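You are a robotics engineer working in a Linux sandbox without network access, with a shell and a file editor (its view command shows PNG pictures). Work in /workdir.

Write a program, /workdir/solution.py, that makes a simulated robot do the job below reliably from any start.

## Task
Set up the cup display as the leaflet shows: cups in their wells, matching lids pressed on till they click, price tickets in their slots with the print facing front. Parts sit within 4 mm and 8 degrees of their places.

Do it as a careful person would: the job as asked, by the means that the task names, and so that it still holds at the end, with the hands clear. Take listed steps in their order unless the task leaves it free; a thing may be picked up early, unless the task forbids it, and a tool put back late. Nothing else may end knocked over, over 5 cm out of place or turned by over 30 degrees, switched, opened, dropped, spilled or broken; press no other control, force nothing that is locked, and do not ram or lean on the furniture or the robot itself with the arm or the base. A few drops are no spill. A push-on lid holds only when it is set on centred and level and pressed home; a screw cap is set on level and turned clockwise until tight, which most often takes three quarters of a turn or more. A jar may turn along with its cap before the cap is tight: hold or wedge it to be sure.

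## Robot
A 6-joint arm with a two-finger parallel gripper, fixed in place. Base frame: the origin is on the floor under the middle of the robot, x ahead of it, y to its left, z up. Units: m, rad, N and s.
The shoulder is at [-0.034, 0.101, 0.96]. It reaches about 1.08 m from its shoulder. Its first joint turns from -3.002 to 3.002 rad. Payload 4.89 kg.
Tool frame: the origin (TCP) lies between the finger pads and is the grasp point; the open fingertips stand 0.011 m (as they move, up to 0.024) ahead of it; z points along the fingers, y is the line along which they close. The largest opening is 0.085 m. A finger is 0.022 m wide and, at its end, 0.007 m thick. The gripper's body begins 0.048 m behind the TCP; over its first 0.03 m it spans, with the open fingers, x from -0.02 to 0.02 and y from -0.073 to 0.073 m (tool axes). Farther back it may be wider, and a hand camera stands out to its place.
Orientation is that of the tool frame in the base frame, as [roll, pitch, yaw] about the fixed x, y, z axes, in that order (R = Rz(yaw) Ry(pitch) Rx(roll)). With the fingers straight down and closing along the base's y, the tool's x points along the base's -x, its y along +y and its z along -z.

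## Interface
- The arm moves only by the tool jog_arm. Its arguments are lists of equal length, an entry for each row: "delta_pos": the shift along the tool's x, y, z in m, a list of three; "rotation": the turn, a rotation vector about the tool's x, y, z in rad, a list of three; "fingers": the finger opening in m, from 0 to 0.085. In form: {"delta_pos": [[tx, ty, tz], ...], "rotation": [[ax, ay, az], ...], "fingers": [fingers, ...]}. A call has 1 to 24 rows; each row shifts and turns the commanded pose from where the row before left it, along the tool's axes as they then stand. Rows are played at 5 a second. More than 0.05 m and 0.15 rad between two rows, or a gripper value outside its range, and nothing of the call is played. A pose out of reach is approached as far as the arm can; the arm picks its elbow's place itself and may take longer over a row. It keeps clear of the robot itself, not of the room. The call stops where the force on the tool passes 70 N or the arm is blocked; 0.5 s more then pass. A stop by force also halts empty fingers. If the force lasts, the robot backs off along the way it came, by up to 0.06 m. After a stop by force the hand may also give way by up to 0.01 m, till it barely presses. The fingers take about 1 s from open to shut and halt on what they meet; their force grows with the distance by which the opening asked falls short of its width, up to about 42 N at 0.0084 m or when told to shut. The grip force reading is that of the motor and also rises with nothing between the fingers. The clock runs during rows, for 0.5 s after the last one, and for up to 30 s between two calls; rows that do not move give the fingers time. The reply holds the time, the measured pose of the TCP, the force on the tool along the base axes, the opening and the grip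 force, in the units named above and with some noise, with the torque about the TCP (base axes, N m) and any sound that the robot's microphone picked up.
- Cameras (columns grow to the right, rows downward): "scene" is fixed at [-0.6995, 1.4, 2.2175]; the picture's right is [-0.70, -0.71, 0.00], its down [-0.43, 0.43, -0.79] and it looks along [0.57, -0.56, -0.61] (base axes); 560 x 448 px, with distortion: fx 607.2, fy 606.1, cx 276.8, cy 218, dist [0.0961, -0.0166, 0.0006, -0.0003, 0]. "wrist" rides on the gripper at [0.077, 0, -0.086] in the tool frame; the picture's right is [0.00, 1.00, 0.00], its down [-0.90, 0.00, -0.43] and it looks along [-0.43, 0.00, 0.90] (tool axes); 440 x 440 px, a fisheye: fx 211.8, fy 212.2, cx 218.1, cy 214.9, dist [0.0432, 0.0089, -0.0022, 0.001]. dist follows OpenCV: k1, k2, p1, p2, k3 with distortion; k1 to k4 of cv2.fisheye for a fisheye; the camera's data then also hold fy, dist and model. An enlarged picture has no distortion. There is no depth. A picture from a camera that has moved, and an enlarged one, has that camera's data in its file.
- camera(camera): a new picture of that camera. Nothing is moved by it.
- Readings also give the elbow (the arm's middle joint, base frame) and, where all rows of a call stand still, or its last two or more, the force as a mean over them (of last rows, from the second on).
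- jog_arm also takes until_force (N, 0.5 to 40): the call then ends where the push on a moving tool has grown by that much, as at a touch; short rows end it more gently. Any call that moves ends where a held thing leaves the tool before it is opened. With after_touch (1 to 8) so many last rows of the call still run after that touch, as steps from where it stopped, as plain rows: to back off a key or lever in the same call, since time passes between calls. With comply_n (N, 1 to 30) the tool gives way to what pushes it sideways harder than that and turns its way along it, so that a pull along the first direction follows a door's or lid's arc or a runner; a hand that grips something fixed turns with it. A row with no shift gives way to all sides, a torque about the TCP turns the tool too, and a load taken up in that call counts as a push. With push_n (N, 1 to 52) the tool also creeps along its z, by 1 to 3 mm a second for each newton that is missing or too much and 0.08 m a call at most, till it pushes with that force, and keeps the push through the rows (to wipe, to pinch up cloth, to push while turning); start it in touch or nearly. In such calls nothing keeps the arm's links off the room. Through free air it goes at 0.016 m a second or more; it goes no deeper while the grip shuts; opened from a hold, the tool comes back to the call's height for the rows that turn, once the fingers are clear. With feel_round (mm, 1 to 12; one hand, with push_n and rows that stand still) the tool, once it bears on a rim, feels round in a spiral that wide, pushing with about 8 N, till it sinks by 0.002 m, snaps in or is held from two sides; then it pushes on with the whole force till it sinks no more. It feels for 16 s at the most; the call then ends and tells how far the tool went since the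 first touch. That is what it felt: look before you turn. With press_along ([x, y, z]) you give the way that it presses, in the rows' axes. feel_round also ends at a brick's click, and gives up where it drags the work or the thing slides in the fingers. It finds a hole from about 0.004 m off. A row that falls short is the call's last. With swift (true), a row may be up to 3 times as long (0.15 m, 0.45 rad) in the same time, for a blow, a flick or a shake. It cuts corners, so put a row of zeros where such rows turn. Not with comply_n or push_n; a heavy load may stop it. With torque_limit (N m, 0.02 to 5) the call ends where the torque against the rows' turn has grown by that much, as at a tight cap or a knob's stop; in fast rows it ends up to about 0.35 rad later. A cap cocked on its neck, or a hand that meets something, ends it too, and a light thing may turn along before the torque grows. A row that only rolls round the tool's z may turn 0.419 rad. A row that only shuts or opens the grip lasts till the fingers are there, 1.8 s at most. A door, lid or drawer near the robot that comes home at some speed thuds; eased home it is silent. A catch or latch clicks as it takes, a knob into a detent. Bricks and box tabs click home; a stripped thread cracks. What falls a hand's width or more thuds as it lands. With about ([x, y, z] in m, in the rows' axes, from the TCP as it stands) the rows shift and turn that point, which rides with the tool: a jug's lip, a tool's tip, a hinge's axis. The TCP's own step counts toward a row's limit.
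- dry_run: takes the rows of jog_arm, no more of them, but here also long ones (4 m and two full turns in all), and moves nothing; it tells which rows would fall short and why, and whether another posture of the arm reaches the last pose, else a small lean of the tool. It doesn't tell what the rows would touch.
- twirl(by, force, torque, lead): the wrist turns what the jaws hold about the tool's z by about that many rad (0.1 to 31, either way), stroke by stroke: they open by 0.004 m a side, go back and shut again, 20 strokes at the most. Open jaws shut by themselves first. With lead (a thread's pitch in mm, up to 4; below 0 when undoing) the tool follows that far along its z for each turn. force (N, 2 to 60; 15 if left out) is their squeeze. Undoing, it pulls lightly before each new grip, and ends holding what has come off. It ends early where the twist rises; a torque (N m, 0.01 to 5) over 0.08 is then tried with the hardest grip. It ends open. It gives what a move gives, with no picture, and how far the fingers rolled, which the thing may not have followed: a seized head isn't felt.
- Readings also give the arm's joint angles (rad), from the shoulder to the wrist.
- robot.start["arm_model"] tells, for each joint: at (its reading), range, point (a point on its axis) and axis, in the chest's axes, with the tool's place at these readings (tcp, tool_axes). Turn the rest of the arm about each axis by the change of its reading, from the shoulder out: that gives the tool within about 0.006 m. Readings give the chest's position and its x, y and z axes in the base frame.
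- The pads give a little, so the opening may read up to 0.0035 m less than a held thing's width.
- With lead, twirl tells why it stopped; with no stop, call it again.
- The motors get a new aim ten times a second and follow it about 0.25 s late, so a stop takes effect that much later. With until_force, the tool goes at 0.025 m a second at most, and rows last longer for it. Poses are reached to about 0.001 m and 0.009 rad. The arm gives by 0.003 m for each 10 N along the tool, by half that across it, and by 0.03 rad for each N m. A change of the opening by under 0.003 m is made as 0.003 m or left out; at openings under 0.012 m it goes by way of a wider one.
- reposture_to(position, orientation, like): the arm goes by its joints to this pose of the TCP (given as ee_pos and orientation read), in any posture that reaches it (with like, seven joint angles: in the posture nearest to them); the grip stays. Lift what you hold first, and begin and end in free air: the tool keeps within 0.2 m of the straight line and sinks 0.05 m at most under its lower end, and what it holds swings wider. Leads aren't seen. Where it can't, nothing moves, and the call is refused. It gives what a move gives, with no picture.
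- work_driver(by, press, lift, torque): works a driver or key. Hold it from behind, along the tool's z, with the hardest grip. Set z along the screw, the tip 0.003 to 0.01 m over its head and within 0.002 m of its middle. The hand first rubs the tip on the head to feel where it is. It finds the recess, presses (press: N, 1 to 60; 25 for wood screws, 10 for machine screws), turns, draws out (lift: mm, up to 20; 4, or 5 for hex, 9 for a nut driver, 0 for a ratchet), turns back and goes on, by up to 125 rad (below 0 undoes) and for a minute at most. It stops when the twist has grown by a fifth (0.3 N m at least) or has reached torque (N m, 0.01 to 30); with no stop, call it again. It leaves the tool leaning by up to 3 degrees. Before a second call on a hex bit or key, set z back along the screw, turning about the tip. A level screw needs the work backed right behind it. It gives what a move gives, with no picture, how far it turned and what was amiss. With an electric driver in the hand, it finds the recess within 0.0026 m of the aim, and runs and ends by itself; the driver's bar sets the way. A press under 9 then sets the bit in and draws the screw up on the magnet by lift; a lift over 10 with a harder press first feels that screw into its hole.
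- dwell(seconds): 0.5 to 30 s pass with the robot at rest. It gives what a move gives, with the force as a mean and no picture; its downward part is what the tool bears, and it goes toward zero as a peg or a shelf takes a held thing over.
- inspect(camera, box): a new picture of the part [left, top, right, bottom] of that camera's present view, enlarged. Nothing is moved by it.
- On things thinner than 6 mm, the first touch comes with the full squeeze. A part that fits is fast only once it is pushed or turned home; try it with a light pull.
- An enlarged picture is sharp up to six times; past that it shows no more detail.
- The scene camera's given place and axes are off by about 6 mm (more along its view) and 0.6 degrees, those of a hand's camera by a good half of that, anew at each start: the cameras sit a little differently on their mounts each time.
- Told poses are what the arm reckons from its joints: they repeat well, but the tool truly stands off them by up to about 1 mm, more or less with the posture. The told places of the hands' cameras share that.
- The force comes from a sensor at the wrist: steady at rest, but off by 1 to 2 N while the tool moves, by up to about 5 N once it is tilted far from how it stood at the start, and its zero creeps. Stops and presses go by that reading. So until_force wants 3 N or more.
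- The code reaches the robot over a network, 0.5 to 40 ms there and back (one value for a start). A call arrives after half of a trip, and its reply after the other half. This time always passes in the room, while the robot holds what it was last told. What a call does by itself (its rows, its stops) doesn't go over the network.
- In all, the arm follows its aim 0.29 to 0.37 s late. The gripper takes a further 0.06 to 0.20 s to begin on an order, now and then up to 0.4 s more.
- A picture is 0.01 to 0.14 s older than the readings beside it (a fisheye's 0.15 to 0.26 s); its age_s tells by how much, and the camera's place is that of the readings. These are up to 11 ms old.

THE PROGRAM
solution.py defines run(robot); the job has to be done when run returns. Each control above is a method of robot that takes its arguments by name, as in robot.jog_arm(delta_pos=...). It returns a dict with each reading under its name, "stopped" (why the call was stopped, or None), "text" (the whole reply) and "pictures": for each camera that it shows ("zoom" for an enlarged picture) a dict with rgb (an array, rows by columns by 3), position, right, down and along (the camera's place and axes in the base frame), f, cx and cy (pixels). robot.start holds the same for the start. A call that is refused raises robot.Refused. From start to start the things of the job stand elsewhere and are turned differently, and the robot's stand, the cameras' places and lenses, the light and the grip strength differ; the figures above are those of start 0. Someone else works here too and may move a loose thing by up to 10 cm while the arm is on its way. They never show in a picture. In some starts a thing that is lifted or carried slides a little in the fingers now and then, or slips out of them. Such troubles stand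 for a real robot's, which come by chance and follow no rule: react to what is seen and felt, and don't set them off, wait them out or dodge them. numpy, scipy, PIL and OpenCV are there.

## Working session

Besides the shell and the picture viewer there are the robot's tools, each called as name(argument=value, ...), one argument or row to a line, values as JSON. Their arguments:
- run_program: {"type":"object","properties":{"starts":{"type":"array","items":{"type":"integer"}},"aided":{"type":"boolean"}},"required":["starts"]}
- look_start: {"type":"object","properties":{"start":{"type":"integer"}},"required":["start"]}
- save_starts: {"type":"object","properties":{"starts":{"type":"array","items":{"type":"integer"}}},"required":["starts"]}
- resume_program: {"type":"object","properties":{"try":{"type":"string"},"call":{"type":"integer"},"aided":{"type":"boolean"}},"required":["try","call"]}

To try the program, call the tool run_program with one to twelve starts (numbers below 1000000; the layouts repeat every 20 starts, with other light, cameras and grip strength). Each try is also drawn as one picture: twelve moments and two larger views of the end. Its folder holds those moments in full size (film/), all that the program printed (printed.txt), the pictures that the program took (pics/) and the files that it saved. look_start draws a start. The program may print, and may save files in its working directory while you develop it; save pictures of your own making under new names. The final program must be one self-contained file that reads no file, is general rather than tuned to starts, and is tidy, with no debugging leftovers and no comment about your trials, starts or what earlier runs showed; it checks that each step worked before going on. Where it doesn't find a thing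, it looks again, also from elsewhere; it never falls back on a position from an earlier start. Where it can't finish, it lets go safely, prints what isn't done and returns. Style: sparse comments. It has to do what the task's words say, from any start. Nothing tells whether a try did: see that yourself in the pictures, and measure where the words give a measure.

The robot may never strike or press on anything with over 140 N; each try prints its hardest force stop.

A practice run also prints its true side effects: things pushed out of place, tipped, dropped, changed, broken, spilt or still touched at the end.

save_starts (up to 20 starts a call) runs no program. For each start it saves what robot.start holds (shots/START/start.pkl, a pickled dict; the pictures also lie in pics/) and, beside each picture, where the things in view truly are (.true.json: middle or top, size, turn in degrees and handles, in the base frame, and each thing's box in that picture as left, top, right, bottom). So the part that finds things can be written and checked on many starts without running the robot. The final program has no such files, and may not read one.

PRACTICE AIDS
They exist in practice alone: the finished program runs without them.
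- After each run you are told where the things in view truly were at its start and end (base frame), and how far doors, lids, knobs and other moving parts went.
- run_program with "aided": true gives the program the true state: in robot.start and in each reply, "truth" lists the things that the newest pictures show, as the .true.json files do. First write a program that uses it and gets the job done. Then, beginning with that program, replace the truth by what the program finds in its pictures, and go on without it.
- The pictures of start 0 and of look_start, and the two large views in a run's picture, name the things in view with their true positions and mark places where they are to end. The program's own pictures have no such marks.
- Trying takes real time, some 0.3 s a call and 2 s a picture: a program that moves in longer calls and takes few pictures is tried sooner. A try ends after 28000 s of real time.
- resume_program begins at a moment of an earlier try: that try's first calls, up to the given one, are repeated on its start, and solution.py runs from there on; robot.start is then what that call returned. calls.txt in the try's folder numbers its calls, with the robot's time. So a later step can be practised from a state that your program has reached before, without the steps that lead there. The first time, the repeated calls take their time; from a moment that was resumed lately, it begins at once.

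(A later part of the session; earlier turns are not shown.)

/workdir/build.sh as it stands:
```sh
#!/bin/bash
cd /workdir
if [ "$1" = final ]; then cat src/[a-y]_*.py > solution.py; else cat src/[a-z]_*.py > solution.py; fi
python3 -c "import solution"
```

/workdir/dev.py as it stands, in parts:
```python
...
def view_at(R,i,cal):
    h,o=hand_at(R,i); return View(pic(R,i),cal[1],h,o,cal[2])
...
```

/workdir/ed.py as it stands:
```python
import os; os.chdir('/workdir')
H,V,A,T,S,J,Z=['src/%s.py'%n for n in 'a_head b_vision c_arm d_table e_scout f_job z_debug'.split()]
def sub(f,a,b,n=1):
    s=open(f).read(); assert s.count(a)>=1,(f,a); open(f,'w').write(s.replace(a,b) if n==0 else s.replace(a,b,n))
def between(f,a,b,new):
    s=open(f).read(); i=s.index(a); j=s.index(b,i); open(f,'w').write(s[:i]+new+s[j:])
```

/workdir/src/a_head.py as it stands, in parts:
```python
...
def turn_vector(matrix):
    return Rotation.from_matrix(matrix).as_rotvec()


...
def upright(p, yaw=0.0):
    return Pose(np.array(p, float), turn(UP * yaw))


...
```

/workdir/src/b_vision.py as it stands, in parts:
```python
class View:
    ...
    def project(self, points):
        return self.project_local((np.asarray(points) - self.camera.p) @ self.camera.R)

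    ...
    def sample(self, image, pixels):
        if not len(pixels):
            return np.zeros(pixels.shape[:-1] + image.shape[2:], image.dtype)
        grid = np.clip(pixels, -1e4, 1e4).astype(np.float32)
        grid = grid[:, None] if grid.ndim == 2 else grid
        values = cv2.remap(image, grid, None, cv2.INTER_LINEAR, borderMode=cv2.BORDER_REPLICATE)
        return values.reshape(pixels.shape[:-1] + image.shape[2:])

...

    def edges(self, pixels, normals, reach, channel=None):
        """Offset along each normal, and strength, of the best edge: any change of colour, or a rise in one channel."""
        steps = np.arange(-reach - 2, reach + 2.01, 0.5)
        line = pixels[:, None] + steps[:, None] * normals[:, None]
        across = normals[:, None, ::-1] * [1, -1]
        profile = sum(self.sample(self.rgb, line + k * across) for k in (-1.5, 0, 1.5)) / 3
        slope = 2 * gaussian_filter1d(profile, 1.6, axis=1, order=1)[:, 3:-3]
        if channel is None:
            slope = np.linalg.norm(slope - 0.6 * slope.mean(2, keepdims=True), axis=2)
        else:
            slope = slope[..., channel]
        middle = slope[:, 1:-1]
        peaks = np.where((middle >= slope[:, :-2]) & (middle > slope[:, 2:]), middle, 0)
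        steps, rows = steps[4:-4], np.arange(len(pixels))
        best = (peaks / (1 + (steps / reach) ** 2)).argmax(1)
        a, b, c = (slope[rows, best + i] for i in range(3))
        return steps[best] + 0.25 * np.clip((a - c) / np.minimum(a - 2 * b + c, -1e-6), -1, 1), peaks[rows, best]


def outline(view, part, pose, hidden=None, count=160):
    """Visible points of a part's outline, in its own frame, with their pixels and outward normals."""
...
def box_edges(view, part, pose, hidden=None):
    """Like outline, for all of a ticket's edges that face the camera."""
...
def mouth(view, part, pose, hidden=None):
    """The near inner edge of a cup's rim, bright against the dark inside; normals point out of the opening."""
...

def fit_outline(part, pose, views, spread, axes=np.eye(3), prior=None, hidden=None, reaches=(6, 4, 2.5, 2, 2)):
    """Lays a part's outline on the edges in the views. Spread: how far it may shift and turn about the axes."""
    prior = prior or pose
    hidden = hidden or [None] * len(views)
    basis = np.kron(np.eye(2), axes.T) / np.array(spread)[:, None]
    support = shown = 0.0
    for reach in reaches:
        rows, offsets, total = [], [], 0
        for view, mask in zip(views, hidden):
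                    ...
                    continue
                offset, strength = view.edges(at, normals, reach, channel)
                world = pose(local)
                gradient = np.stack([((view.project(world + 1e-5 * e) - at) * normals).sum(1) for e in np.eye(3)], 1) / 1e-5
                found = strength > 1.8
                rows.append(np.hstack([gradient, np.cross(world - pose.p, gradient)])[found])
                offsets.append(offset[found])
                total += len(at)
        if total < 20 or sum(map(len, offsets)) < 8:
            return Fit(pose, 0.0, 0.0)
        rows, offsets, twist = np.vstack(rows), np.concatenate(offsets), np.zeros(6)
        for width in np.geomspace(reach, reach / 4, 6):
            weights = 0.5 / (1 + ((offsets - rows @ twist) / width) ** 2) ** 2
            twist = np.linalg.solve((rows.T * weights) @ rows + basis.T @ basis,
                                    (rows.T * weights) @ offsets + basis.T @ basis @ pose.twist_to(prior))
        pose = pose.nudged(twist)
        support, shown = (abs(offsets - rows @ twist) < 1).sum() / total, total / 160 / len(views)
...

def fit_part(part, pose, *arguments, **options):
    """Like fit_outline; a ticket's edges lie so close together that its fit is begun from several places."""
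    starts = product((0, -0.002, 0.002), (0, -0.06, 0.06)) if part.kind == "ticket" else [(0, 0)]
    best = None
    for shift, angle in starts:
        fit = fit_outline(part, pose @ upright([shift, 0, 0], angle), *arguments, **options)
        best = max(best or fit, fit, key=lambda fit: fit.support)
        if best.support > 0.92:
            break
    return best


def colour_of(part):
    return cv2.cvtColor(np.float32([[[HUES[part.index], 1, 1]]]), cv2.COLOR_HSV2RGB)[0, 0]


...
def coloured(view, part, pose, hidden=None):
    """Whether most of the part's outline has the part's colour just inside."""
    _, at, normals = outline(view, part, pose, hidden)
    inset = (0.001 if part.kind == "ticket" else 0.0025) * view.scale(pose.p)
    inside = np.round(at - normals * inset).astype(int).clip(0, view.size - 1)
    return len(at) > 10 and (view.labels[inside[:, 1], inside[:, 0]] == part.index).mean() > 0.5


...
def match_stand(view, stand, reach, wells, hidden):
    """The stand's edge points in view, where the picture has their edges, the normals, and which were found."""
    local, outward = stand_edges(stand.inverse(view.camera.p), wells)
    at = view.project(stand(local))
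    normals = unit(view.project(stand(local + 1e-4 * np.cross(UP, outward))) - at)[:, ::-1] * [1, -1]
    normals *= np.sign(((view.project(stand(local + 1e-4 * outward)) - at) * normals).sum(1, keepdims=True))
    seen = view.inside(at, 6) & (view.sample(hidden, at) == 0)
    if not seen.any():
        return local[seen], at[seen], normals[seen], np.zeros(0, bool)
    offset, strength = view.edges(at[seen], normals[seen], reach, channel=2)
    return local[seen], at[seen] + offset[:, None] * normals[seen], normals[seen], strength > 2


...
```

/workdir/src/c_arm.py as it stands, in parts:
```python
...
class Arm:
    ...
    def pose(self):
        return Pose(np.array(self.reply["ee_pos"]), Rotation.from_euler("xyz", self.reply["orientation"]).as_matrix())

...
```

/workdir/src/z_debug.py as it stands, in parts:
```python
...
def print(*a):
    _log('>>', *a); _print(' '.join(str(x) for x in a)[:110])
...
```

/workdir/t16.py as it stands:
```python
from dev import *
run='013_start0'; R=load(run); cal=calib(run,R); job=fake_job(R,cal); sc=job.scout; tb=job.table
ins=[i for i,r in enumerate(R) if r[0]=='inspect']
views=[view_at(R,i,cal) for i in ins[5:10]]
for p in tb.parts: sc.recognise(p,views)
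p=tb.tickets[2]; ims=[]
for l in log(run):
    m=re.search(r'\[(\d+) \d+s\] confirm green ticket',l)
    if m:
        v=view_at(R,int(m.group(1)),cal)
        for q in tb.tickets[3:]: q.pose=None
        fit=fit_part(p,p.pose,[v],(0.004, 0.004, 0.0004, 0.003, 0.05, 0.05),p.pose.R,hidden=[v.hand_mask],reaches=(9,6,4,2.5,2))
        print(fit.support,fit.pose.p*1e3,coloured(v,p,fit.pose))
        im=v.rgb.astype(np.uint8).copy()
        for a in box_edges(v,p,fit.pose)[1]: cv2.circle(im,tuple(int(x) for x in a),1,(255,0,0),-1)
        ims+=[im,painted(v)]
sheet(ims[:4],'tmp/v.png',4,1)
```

View /workdir/tmp/v.png

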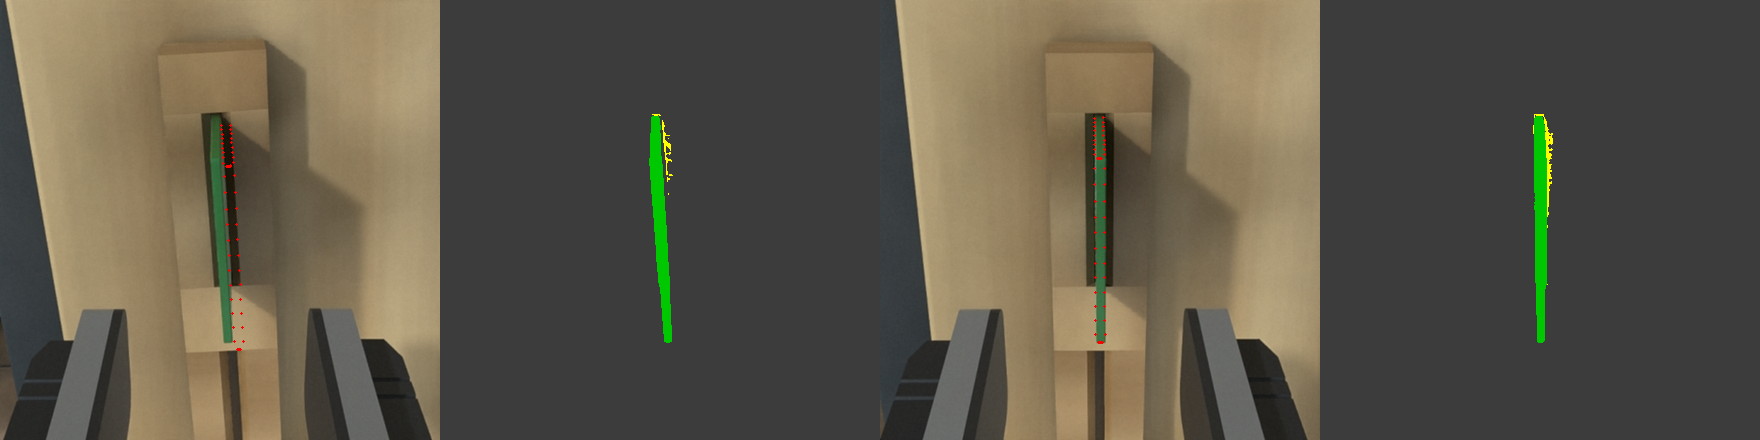

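```bash
cd /workdir && cat >> t16.py <<'EOF'
v=view_at(R,249,cal)
for rs in ((9,6,4,2.5,2),(4,2.5,2,2)):
  for shift,angle in product((0, -0.002, 0.002), (0, -0.06, 0.06)):
    fit=fit_outline(p,p.pose@upright([shift,0,0],angle),[v],(0.004, 0.004, 0.0004, 0.003, 0.05, 0.05),p.pose.R,hidden=[v.hand_mask],reaches=rs)
    print(rs,shift,angle,'%.2f'%fit.support,fit.pose.p*1e3,np.degrees(turn_vector(fit.pose.R)),coloured(v,p,fit.pose))
print(p.pose.p*1e3)
EOF
python3 t16.py
```

```text
0.696969696969697 [469.32 293.6  754.58] False
1.0 [466.61 295.13 754.4 ] True
(9, 6, 4, 2.5, 2) 0 0 0.67 [466.95 295.58 754.48] [ 0.02  1.48 -0.86] True
(9, 6, 4, 2.5, 2) 0 -0.06 0.44 [465.81 295.6  754.57] [-0.04  1.35 -3.89] True
(9, 6, 4, 2.5, 2) 0 0.06 0.56 [465.88 295.56 754.49] [0.08 2.01 2.24] True
(9, 6, 4, 2.5, 2) -0.002 0 0.53 [464.89 293.59 754.58] [-0.01  0.35  0.37] False
(9, 6, 4, 2.5, 2) -0.002 -0.06 0.55 [464.87 293.59 754.58] [-0.03  0.41  0.3 ] False
(9, 6, 4, 2.5, 2) -0.002 0.06 0.41 [463.89 293.54 754.58] [0.06 2.05 2.2 ] False
(9, 6, 4, 2.5, 2) 0.002 0 0.70 [469.32 293.6  754.58] [-0.    0.77 -0.17] False
(9, 6, 4, 2.5, 2) 0.002 -0.06 0.64 [467.92 295.65 754.57] [-0.04  1.16 -3.64] True
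(9, 6, 4, 2.5, 2) 0.002 0.06 0.45 [468.14 295.56 754.57] [-0.01 -0.27  3.18] True
(4, 2.5, 2, 2) 0 0 0.94 [467.02 295.52 754.42] [0.03 0.02 0.3 ] True
(4, 2.5, 2, 2) 0 -0.06 0.44 [465.81 295.59 754.57] [-0.04  1.36 -3.89] True
(4, 2.5, 2, 2) 0 0.06 0.62 [465.88 295.52 754.45] [0.09 2.15 2.23] True
(4, 2.5, 2, 2) -0.002 0 0.51 [464.82 293.59 754.58] [-0.    0.5   0.18] False
(4, 2.5, 2, 2) -0.002 -0.06 0.24 [464.87 295.59 754.57] [ 0.02 -1.49 -5.12] False
(4, 2.5, 2, 2) -0.002 0.06 0.29 [463.9  295.65 754.57] [0.06 2.09 2.24] False
(4, 2.5, 2, 2) 0.002 0 0.55 [469.15 295.72 754.57] [-0.01  1.03 -0.51] False
(4, 2.5, 2, 2) 0.002 -0.06 0.64 [467.92 295.65 754.57] [-0.04  1.16 -3.64] True
(4, 2.5, 2, 2) 0.002 0.06 0.47 [468.2  295.57 754.57] [-0.01 -0.1   3.38] False
[466.59 295.88 754.57]
```

```bash
cd /workdir && cat > e4.py <<'EOF'
from ed import *
between(V,'    def edges(','        middle = slope','''    def edges(self, pixels, normals, reach, rising=None):
        """Offset along each normal, and strength, of the best edge: any change of colour, or a rise in a given image."""
        steps = np.arange(-reach - 2, reach + 2.01, 0.5)
        line = pixels[:, None] + steps[:, None] * normals[:, None]
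        across = normals[:, None, ::-1] * [1, -1]
        image = self.rgb if rising is None else np.ascontiguousarray(rising, np.float32)
        profile = sum(self.sample(image, line + k * across) for k in (-1.5, 0, 1.5)) / 3
        slope = 2 * gaussian_filter1d(profile, 1.6, axis=1, order=1)[:, 3:-3]
        if rising is None:
            slope = np.linalg.norm(slope - 0.6 * slope.mean(2, keepdims=True), axis=2)
''')
sub(V,'view.edges(at[seen], normals[seen], reach, channel=2)','view.edges(at[seen], normals[seen], reach, view.rgb[..., 2])')
between(V,'def fit_outline(','        if total < 20','''def features(view, part, pose, hidden, by_colour):
    """The part's edge points in view, each set with the image in which its edge is a rise, if there is one."""
    if by_colour:
        return [(outline(view, part, pose, hidden), 50 * (view.labels != part.index))]
    if part.kind == "ticket":
        return [(box_edges(view, part, pose, hidden), None)]
    found = [(outline(view, part, pose, hidden), None)]
    if part.kind == "cup":
        found.append((mouth(view, part, pose, hidden), view.rgb[..., np.argmax(colour_of(part))]))
    return found


def fit_outline(part, pose, views, spread, axes=np.eye(3), hidden=None, reaches=(6, 4, 2.5, 2, 2), by_colour=False):
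    """Lays a part's outline on the edges in the views. Spread: how far it may shift and turn about the axes."""
    prior = pose
    hidden = hidden or [view.hand_mask for view in views]
    basis = np.kron(np.eye(2), axes.T) / np.array(spread)[:, None]
    support = shown = 0.0
    for reach in reaches:
        rows, offsets, total = [], [], 0
        for view, mask in zip(views, hidden):
            for (local, at, normals), rising in features(view, part, pose, mask, by_colour and reach > 3):
                if not len(at):
                    continue
                offset, strength = view.edges(at, normals, reach, rising)
                world = pose(local)
                gradient = np.stack([((view.project(world + 1e-5 * e) - at) * normals).sum(1) for e in np.eye(3)], 1) / 1e-5
                found = strength > 1.8
                rows.append(np.hstack([gradient, np.cross(world - pose.p, gradient)])[found])
                offsets.append(offset[found])
                total += len(at)
''')
between(V,'def fit_part(','def colour_of','''def fit_part(*arguments, **options):
    """The better of two fits: one led by the part's colour at first, one by any edges."""
    return max((fit_outline(*arguments, **options, by_colour=led) for led in (True, False)), key=lambda fit: fit.support)


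''')
EOF
python3 e4.py && ./build.sh && python3 t15.py | cut -c1-600
```

```text
012_start1 2.0s ['blue ticket'] [-153.6, -153.6, -154.2, -155.3, -153.3] [-1.7, -0.1, 1.5, -0.6, 0.6] [([-239.0, -449.0], 25), ([-310.0, -223.0], 25), ([-283.0, -235.0], 30), ([-267.0, -248.0], 21), ([86.0, -324.0], 26), ([-249.0, 234.0], 44), ([243.0, -106.0], 20)]
     [('red lid', True, [([88.0, -311.0], 29)]), ('orange lid', True, [([87.0, -308.0], 38)]), '-154.0/0.1', '-155.1/2.6', '-153.9/-0.0', ('red ticket', False, []), '-153.6/-0.1', '-154.1/0.2', '-153.9/-0.0', '-154.0/-0.5']
012_start8 1.9s [] [-153.8, -155.1, -155.0, -155.3, -154.5, -154.0] [-0.7, 0.1, 0.9, -1.1, -1.6, -0.0] [([-242.0, -452.0], 20), ([-271.0, -249.0], 21), ([-252.0, -228.0], 26), ([-249.0, 237.0], 40)]
     [('orange lid', True, [([85.0, -292.0], 23)]), ('orange lid', True, [([84.0, -306.0], 34)]), ('orange lid', True, [([83.0, -306.0], 32), ([121.0, -243.0], 23)]), ('orange lid', True, [([86.0, -308.0], 33)]), ('red lid', True, [([82.0, -311.0], 30)]), '-154.0/0.0', '-153.9/0.0', '-154.0/0.1', '-155.1/2.6', '-155.0/3.0', '-154.1/0.2', ('red ticket', False, []), '-155.1/0.1', '-154.2/-0.1']
012_start9 1.8s ['green ticket', 'blue ticket'] [-153.8, -153.6, -155.1, -154.2] [2.8, -0.2, -0.8, -0.2] []
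     [('orange lid', True, [([84.0, -290.0], 21)]), ('red lid', True, [([79.0, -321.0], 20)]), ('red lid', True, [([81.0, -313.0], 27)]), '-154.0/-0.0', '-154.0/-0.0', '-153.9/0.0', '-154.0/0.1']
013_start0 1.3s [] [-155.5, -154.1, -154.0, -154.0, -153.9, -153.9] [1.1, -0.1, -0.1, 0.2, 0.4, 0.4] [([-241.0, -452.0], 26), ([87.0, -314.0], 37), ([-236.0, 476.0], 23)]
     [('orange lid', True, [([87.0, -306.0], 35)]), ('red lid', True, [([88.0, -311.0], 29)]), '-153.9/0.2', '-153.9/0.2', '-154.1/0.1', '-153.5/0.3', '-153.9/0.4', '-154.2/0.2', '-154.0/0.2']
013_start10 1.8s [] [-153.7, -153.6, -154.2, -153.5, -153.9, -154.2] [-0.3, -0.2, -0.1, -0.0, 0.2, 0.2] [([-239.0, -448.0], 26), ([88.0, -313.0], 37), ([114.0, -586.0], 34), ([-250.0, 190.0], 25)]
     [('orange lid', True, [([86.0, -304.0], 34)]), ('red lid', True, [([84.0, -310.0], 30)]), '-153.5/-0.0', '-153.5/0.1', '-153.4/0.1', '-154.0/0.1', '-153.6/-0.0', '-153.9/0.2', '-153.7/0.0', '-153.8/0.0', '-153.8/0.0', '-153.7/0.0', '-153.8/-0.0', '-153.6/0.1', '-153.8/0.0', '-153.8/0.0', '-153.8/-0.0', '-153.9/-0.0', '-153.8/0.0', '-153.8/0.0', '-153.6/0.0', '-153.7/-0.0', '-153.7/0.0', '-153.8/0.0', '-153.6/0.0', '-153.6/0.0', '-153.9/0.1', '-153.5/0.1', '-153.7/0.0', '-153.8/0.0', '-153.6/0.1', '-153.8/0.0', '-153.6/0.2', '-153.6/0.0', '-153.8/-0.0']
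013_start14 1.5s [] [-154.1, -154.1, -154.5, -154.1, -154.3, -156.1] [-0.5, -0.4, -0.3, 0.1, 0.1, -0.7] [([-239.0, -451.0], 26), ([87.0, -315.0], 38), ([238.0, -245.0], 22)]
     [('orange lid', True, [([87.0, -305.0], 35)]), ('red lid', True, [([86.0, -314.0], 28)]), ('yellow lid', True, [([-217.0, -440.0], 23)]), '-154.1/-0.1', '-154.0/-0.0', '-153.6/-0.0', '-154.0/-0.1', '-154.2/-0.1', '-154.0/-0.0', '-153.8/-0.0', '-153.9/-0.1', '-153.6/-0.1']
013_start16 1.6s [] [-154.0, -154.2, -154.2, -154.1, -154.2, -154.2] [-0.3, -0.3, -0.1, 0.2, 0.3, 0.1] [([-236.0, -452.0], 20), ([88.0, -314.0], 38)]
     [('orange lid', True, [([86.0, -305.0], 34)]), ('orange lid', True, [([85.0, -307.0], 32)]), ('red lid', True, [([79.0, -310.0], 29)]), '-154.1/0.1', '-153.9/0.1', '-153.9/0.2', '-154.0/0.1', '-154.1/0.1', '-154.0/0.1', '-154.3/0.1', '-153.7/0.0', '-154.0/0.1', '-154.0/0.2', '-153.9/0.1']
013_start6 1.3s [] [-153.8, -153.9, -153.5, -153.9, -154.0, -153.6] [-0.3, -0.3, -0.2, 0.1, 0.4, 0.3] [([88.0, -313.0], 37)]
     [('orange lid', True, [([87.0, -306.0], 35)]), ('red lid', True, [([81.0, -315.0], 26)]), '-153.8/-0.1', '-154.0/-0.0', '-153.7/-0.0', '-154.0/-0.0', '-153.7/0.1', '-153.8/0.1', '-153.7/0.0']
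013_start8 1.4s [] [-153.7, -154.0, -154.0, -153.9, -153.7, -153.9] [-0.2, -0.2, 0.0, 0.3, 0.3, 0.2] [([87.0, -314.0], 36), ([296.0, -313.0], 23)]
     [('orange lid', True, [([85.0, -306.0], 34)]), ('red lid', True, [([85.0, -314.0], 28)]), '-154.1/0.0', '-153.7/0.1', '-154.1/0.0', '-154.0/0.2', '-154.0/0.0', '-153.8/0.1', '-154.0/0.1', '-154.0/0.1', '-153.9/-0.0', '-154.2/-0.0', '-154.0/-0.0', '-153.9/0.1', '-154.0/-0.0', '-154.1/0.0', '-154.2/-0.1']
013_start9 1.3s [] [-153.8, -154.0, -153.7, -153.7, -153.8, -153.7] [-0.4, -0.5, -0.2, -0.3, 0.4, 0.5] [([88.0, -313.0], 37)]
     [('orange lid', True, [([87.0, -305.0], 34)]), ('red lid', True, [([82.0, -313.0], 27)]), '-154.1/-0.0', '-154.0/0.0', '-154.1/0.2', '-154.2/0.0', '-154.0/0.0', '-154.1/0.0']
```

```bash
cd /workdir && cat > e5.py <<'EOF'
from ed import *
between(V,'def fit_part(','def colour_of','''def fit_part(part, pose, *arguments, **options):
    """The best of several fits. A ticket's edges lie so close together that it is tried from several places."""
    best = fit_outline(part, pose, *arguments, **options, by_colour=True)
    for shift, angle in product((0, -0.002, 0.002), (0, -0.06, 0.06)) if part.kind == "ticket" else [(0, 0)]:
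        if best.support < 0.92:
            fit = fit_outline(part, pose @ upright([shift, 0, 0], angle), *arguments, **options)
            best = max(best, fit, key=lambda fit: fit.support)
    return best


''')
EOF
python3 e5.py && ./build.sh && python3 t15.py | grep -o "'-15.*" | cut -c1-200; sed -n 1,125p runs/013_start10/log.txt | grep -v "sees_stand True\|close_on True" | cut -c1-170
```

```text
'-154.0/0.1', '-154.1/-0.1', '-153.9/-0.0', ('red ticket', False, []), '-154.0/-0.0', '-154.1/0.0', '-153.9/-0.0', '-154.0/-0.4']
'-154.0/0.0', '-153.9/0.0', '-154.0/0.1', '-154.1/-0.0', '-154.1/-0.1', '-154.1/0.1', ('red ticket', False, []), '-154.0/-1.3', '-154.2/-0.1']
'-154.0/-0.0', '-154.0/-0.1', '-153.9/0.1', '-154.0/0.1']
'-153.9/0.2', '-153.9/0.2', '-154.1/0.1', '-153.5/0.3', '-153.9/0.4', '-154.2/0.2', '-154.0/0.2']
'-153.5/-0.0', '-153.5/0.1', '-153.4/0.1', '-154.0/0.1', '-153.6/-0.0', '-153.9/0.2', '-153.7/0.0', '-153.8/0.0', '-153.8/0.0', '-153.7/0.0', '-153.8/-0.0', '-153.6/0.1', '-153.8/0.0', '-153.8/0.0', '
'-154.1/-0.1', '-154.0/-0.0', '-153.6/-0.0', '-154.0/-0.1', '-154.2/-0.1', '-154.0/-0.0', '-153.8/-0.0', '-153.9/-0.1', '-153.6/-0.1']
'-154.1/0.1', '-153.9/0.1', '-153.9/0.2', '-154.0/0.1', '-154.1/0.1', '-154.0/0.1', '-154.3/0.1', '-153.7/0.0', '-154.0/0.1', '-154.0/0.2', '-153.9/0.1']
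'-153.8/-0.1', '-154.0/-0.0', '-153.7/-0.0', '-154.0/-0.0', '-153.7/0.1', '-153.8/0.1', '-153.7/0.0']
'-154.1/0.0', '-153.7/0.1', '-154.1/0.0', '-154.0/0.2', '-154.0/0.0', '-153.8/0.1', '-154.0/0.1', '-154.0/0.1', '-153.9/-0.0', '-154.2/-0.0', '-154.0/-0.0', '-153.9/0.1', '-154.0/-0.0', '-154.1/0.0', 
'-154.1/-0.0', '-154.0/0.0', '-154.1/0.2', '-154.2/0.0', '-154.0/0.0', '-154.1/0.0']
     fit_stand [824.39 -64.71 724.89] [-0.   0.   5.4] sup 0.17
     fit_stand [733.75 -57.44 756.1 ] [   0.    -0.  -178.8] sup 0.11
     fit_stand [623.14 -19.56 732.92] [-0.   0.  -0.2] sup 1.00
     fit_stand [584.31 -19.33 724.75] [-37.5   0.  175.9] sup 0.34
     fit_stand [620.75 -16.96 732.93] [0.1 0.2 0. ] sup 0.99
  [23 31s] survey [620.75 -16.96 732.93] [0.1 0.2 0. ] mount [ 0.74 -0.68 -1.67  3.18  5.47 -1.58] white [100.19 101.93  97.93]
yc:[545 331] rc:[470 258] gc:[640 258] oc:[470 341] bc:[640 341] pc:[555 258] yl:[ 466 -377] rl:[ 640 -377] gl:[ 553 -292] ol:[ 640 -292] bl:[ 468 -291] pl:[ 542 -397] yt
  [25 37s] confirm purple cup True sup [0.83] [555.09 257.41 763.34] [ 0.1  0.  -1.2]
  [28 42s] pick purple cup w 0.0538 f 37 yaw -90 lean -0 final True in_hand [ 0.15 -0.   33.05] [-127.2 -127.2    0.1]
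  [30 47s] weigh_grip True w 0.0538 sup [0.5, 0.76] change [ 0.57 -1.02 -1.81] [ 3.  -0.4  0. ]
  [35 54s] sink short 0.9 off [-0.35  0.09] F [0.0, -0.2, 0.8]
  [38 58s] seated purple cup True sup 0.84 [-0.71 -0.35  1.11] [ 0.7  0.1 -0. ]
  [40 62s] confirm blue cup True sup [0.89] [640.17 340.11 760.83] [ 0.1 -0.  -0.2]
>> blue cup: the hand has no room to take it
  [42 65s] confirm orange cup True sup [0.8] [470.32 340.1  758.35] [ 0.1  0.  -1. ]
  [45 71s] pick orange cup w 0.0477 f 37 yaw -90 lean 0 final True in_hand [ 0.1  -0.   29.55] [-127.2 -127.2    0.1]
  [47 75s] weigh_grip True w 0.0477 sup [0.76, 0.77] change [ 0.49  0.78 -0.19] [-0.3 -0.4 -0. ]
  [50 80s] sink short 0.6 off [0.19 0.14] F [-0.1, -0.5, 0.8]
  [53 84s] seated orange cup True sup 0.82 [0.13 0.09 0.1 ] [ 0.4 -0.  -0. ]
  [55 87s] confirm green cup True sup [0.85] [640.09 257.37 755.26] [0.1 0.  0.1]
  [58 92s] pick green cup w 0.0435 f 37 yaw -90 lean -0 final True in_hand [-0.23  0.   27.34] [-127.2 -127.2    0.1]
  [60 96s] weigh_grip True w 0.0435 sup [0.36, 0.79] change [ 0.69  2.23 -2.06] [-3.6 -0.6  0. ]
  [64 102s] sink short 0.7 off [ 0.35 -0.29] F [-0.2, -0.1, 0.7]
  [67 106s] seated green cup True sup 0.80 [ 0.49 -0.6   0.36] [ 0.5 -0.4 -0. ]
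  [69 109s] confirm red cup True sup [0.81] [470.09 257.05 752.74] [0.  0.  0.3]
  [73 116s] pick red cup w 0.0397 f 37 yaw -90 lean -0 final True in_hand [-0.02 -0.   25.36] [-127.3 -127.3    0.1]
  [75 119s] weigh_grip True w 0.0397 sup [0.81, 0.81] change [ 1.02  0.59 -0.64] [-0.2 -0.5 -0. ]
  [78 124s] sink short 0.9 off [ 0.19 -0.06] F [0.0, -0.3, 0.8]
  [81 128s] seated red cup True sup 0.83 [ 0.38 -0.81  0.49] [ 0.4 -0.2 -0. ]
  [83 131s] confirm yellow cup True sup [0.87] [545.04 330.36 750.03] [-0.  -0.   0.1]
  [86 137s] pick yellow cup w 0.0355 f 37 yaw -90 lean -0 final True in_hand [ 0.12  0.   23.07] [127.3 127.3   0. ]
  [88 140s] weigh_grip True w 0.0355 sup [0.79, 0.82] change [ 0.15  0.68 -0.66] [-0.2 -0.5  0. ]
  [91 145s] sink short 0.4 off [-0.23  0.14] F [0.1, -0.1, 0.7]
  [94 149s] seated yellow cup True sup 0.81 [-0.4  -0.18  0.08] [ 0.2 -0.2 -0. ]
>> blue cup: the hand has no room to take it
>> blue cup: the hand has no room to take it
  [96 156s] confirm blue cup True sup [0.84] [640.21 340.24 761.06] [ 0.1  0.  -0.4]
  [98 159s] confirm blue cup True sup [0.86] [640.03 340.46 761.16] [ 0.2  0.1 -0.2]
  [100 163s] confirm blue cup True sup [0.85] [640.15 340.76 761.15] [0.3 0.1 0. ]
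  [103 169s] pick blue cup w 0.0499 f 36 yaw -40 lean -0 final True in_hand [ 0.21  0.   31.35] [-127.1 -127.1    0.3]
  [105 174s] weigh_grip True w 0.0496 sup [0.75, 0.77] change [0.52 0.39 0.34] [ 0.   0.7 -0. ]
  [109 180s] sink short 0.8 off [-0.74 -0.32] F [-0.3, 0.1, 0.6]
  [112 184s] seated blue cup True sup 0.80 [-0.32 -0.12  0.65] [ 0.7  0.1 -0. ]
  [114 186s] confirm purple lid True sup [1.0] [ 541.59 -397.37  737.26] [-0.  -0.  -0.2]
  [118 194s] pick purple lid w 0.0589 f 37 yaw -70 lean -0 final True in_hand [ 0.58 -0.   15.64] [127.3 127.3   0. ]
  [120 198s] weigh_grip True w 0.0589 sup [0.99, 0.99] change [-0.12  0.91 -0.09] [-0.1 -0.5 -0. ]
  [123 202s] sink short 1.3 off [ 0.34 -0.63] F [-0.1, -0.4, 1.4]
   ! 124 203.7 [0.6201, -0.1886, 0.8282]  snap
  [128 208s] seated purple lid True sup 0.98 [-0.03  0.77 -0.12] [-0.3 -0.   0. ]
  [128 208s] press_home ['snap'] calls 0
  [130 211s] confirm blue lid True sup [0.98] [ 465.53 -292.44  737.17] [0.  0.  0.1]
  [132 214s] confirm blue lid True sup [0.94] [ 465.9  -292.15  736.98] [-0.  -0.   0.3]
  [135 222s] pick blue lid w 0.0557 f 37 yaw -10 lean -0 final True in_hand [-0.19  0.   17.52] [127.3 127.3   0. ]
  [137 226s] weigh_grip True w 0.0557 sup [0.99, 0.99] change [ 0.87  0.55 -0.22] [ 0.  -0.8  0. ]
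  [140 230s] sink short 1.0 off [ 0.22 -0.62] F [-0.3, 0.2, 1.5]
   ! 141 232.3 [0.6206, -0.1205, 0.8248]  snap
  [145 237s] seated blue lid True sup 0.96 [-0.09  0.16 -0.26] [-0.5  0.   0. ]
  [145 237s] press_home ['snap'] calls 0
  [147 240s] confirm orange lid True sup [1.0] [ 639.78 -292.34  737.19] [-0. -0.  0.]
  [150 246s] pick orange lid w 0.0531 f 37 yaw -50 lean -0 final True in_hand [ 0.48  0.   18.01] [127.3 127.3   0. ]
  [152 250s] weigh_grip True w 0.0531 sup [0.98, 0.98] change [ 0.4   0.62 -0.09] [ 0.1 -0.6  0. ]
  [155 254s] sink short 0.5 off [ 0.3  -0.22] F [-0.3, -0.1, 1.3]
   ! 156 256.6 [0.6215, -0.0523, 0.821] stopped in row 6: the force on the tool changed by as much a snap
  [160 261s] seated orange lid True sup 0.99 [-0.06  0.21 -0.46] [-0.3 -0.1  0. ]
  [160 261s] press_home ['snap'] calls 0
  [162 265s] confirm green lid True sup [0.87] [ 552.83 -292.08  737.08] [-0.   0.   0.2]
  [164 267s] confirm green lid True sup [0.91] [ 552.85 -291.91  737.07] [-0.  -0.   0.4]
  [166 269s] confirm green lid True sup [0.91] [ 552.63 -291.94  736.94] [-0.  -0.   0.4]
  [169 276s] pick green lid w 0.0496 f 38 yaw 0 lean 0 final True in_hand [ 0.01  0.   17.76] [127.3 127.3   0. ]
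  [171 281s] weigh_grip True w 0.0496 sup [0.97, 0.97] change [ 1.    0.58 -0.42] [-0.1 -0.6 -0. ]
  [174 285s] sink short 0.7 off [0.39 0.11] F [-0.1, 0.0, 1.9]
   ! 175 286.7 [0.6211, 0.0149, 0.8143] stopped in row 6: the force on the tool changed by as much a snap
  [179 291s] seated green lid True sup 0.91 [ 0.35  0.08 -0.38] [-0.3 -0.1  0. ]
  [179 291s] press_home ['snap'] calls 0
  [181 294s] confirm red lid True sup [0.95] [ 639.31 -377.47  737.23] [0. 0. 0.]
  [184 301s] pick red lid w 0.0448 f 37 yaw -100 lean -0 final True in_hand [-0.72 -0.   18.77] [-127.3 -127.3    0. ]
  [186 306s] weigh_grip True w 0.0448 sup [0.97, 0.97] change [ 0.12  1.01 -0.24] [-0.  -0.6  0. ]
  [191 313s] sink short 0.9 off [ 0.69 -0.28] F [-0.2, 0.0, 1.1]
   ! 192 315.1 [0.6214, 0.0839, 0.8108] stopped in row 6: the force on the tool changed by as much a snap
  [196 320s] seated red lid True sup 0.97 [-0.54  0.27 -0.29] [-0.7 -0.1  0. ]
  [196 320s] press_home ['snap'] calls 0
  [198 324s] confirm yellow lid True sup [1.0] [ 465.47 -377.76  737.19] [-0.  -0.   0.3]
  [200 327s] confirm yellow lid True sup [1.0] [ 465.89 -377.2   737.13] [-0.  -0.   0.2]
  [202 329s] confirm yellow lid True sup [0.91] [ 466.01 -377.08  737.02] [-0.  -0.   0.3]
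  [205 335s] pick yellow lid w 0.0419 f 37 yaw -30 lean 0 final True in_hand [ 0.26  0.   18.68] [127.3 127.3   0. ]
  [207 340s] weigh_grip True w 0.0419 sup [0.97, 0.97] change [ 0.58  0.87 -0.38] [ 0.  -0.6 -0. ]
  [210 345s] sink short 0.4 off [-0.17  0.37] F [-0.3, 0.1, 1.5]
   ! 211 346.4 [0.6199, 0.1516, 0.8056] stopped in row 6: the force on the tool changed by as much a snap
  [215 351s] seated yellow lid True sup 1.00 [ 0.1   0.93 -0.53] [-0.4 -0.2  0. ]
  [215 351s] press_home ['snap'] calls 0
  [217 353s] confirm purple ticket True sup [1.0] [467.3   80.32 752.79] [ 0.   0.3 -0. ]
  [220 359s] pick purple ticket w 0.0019 f 32 yaw -90 lean 0 final True in_hand [-0.12  0.   29.31] [-127.3 -127.3    0. ]
   ! 221 360.1 [0.4673, 0.0805, 0.855] stopped in row 4: the held thing left the tool; the commande None
>> purple ticket: the way was cut short: stopped in row 4: the held thing left the tool; the commanded pose is now the measured one
  [225 366s] confirm blue ticket True sup [1.0] [467.29 -49.88 752.68] [0.  0.2 0.1]
  [228 371s] pick blue ticket w 0.0019 f 31 yaw -90 lean 0 final True in_hand [-0.44  0.   29.62] [-127.3 -127.3    0.1]
  [230 374s] weigh_grip True w 0.0019 sup [] change [-0.17  0.4   0.  ] [-0. -0.  0.]
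  [233 379s] sink short -0.4 off [ 0.1  -0.01] F [-0.2, -0.6, 0.6]
```

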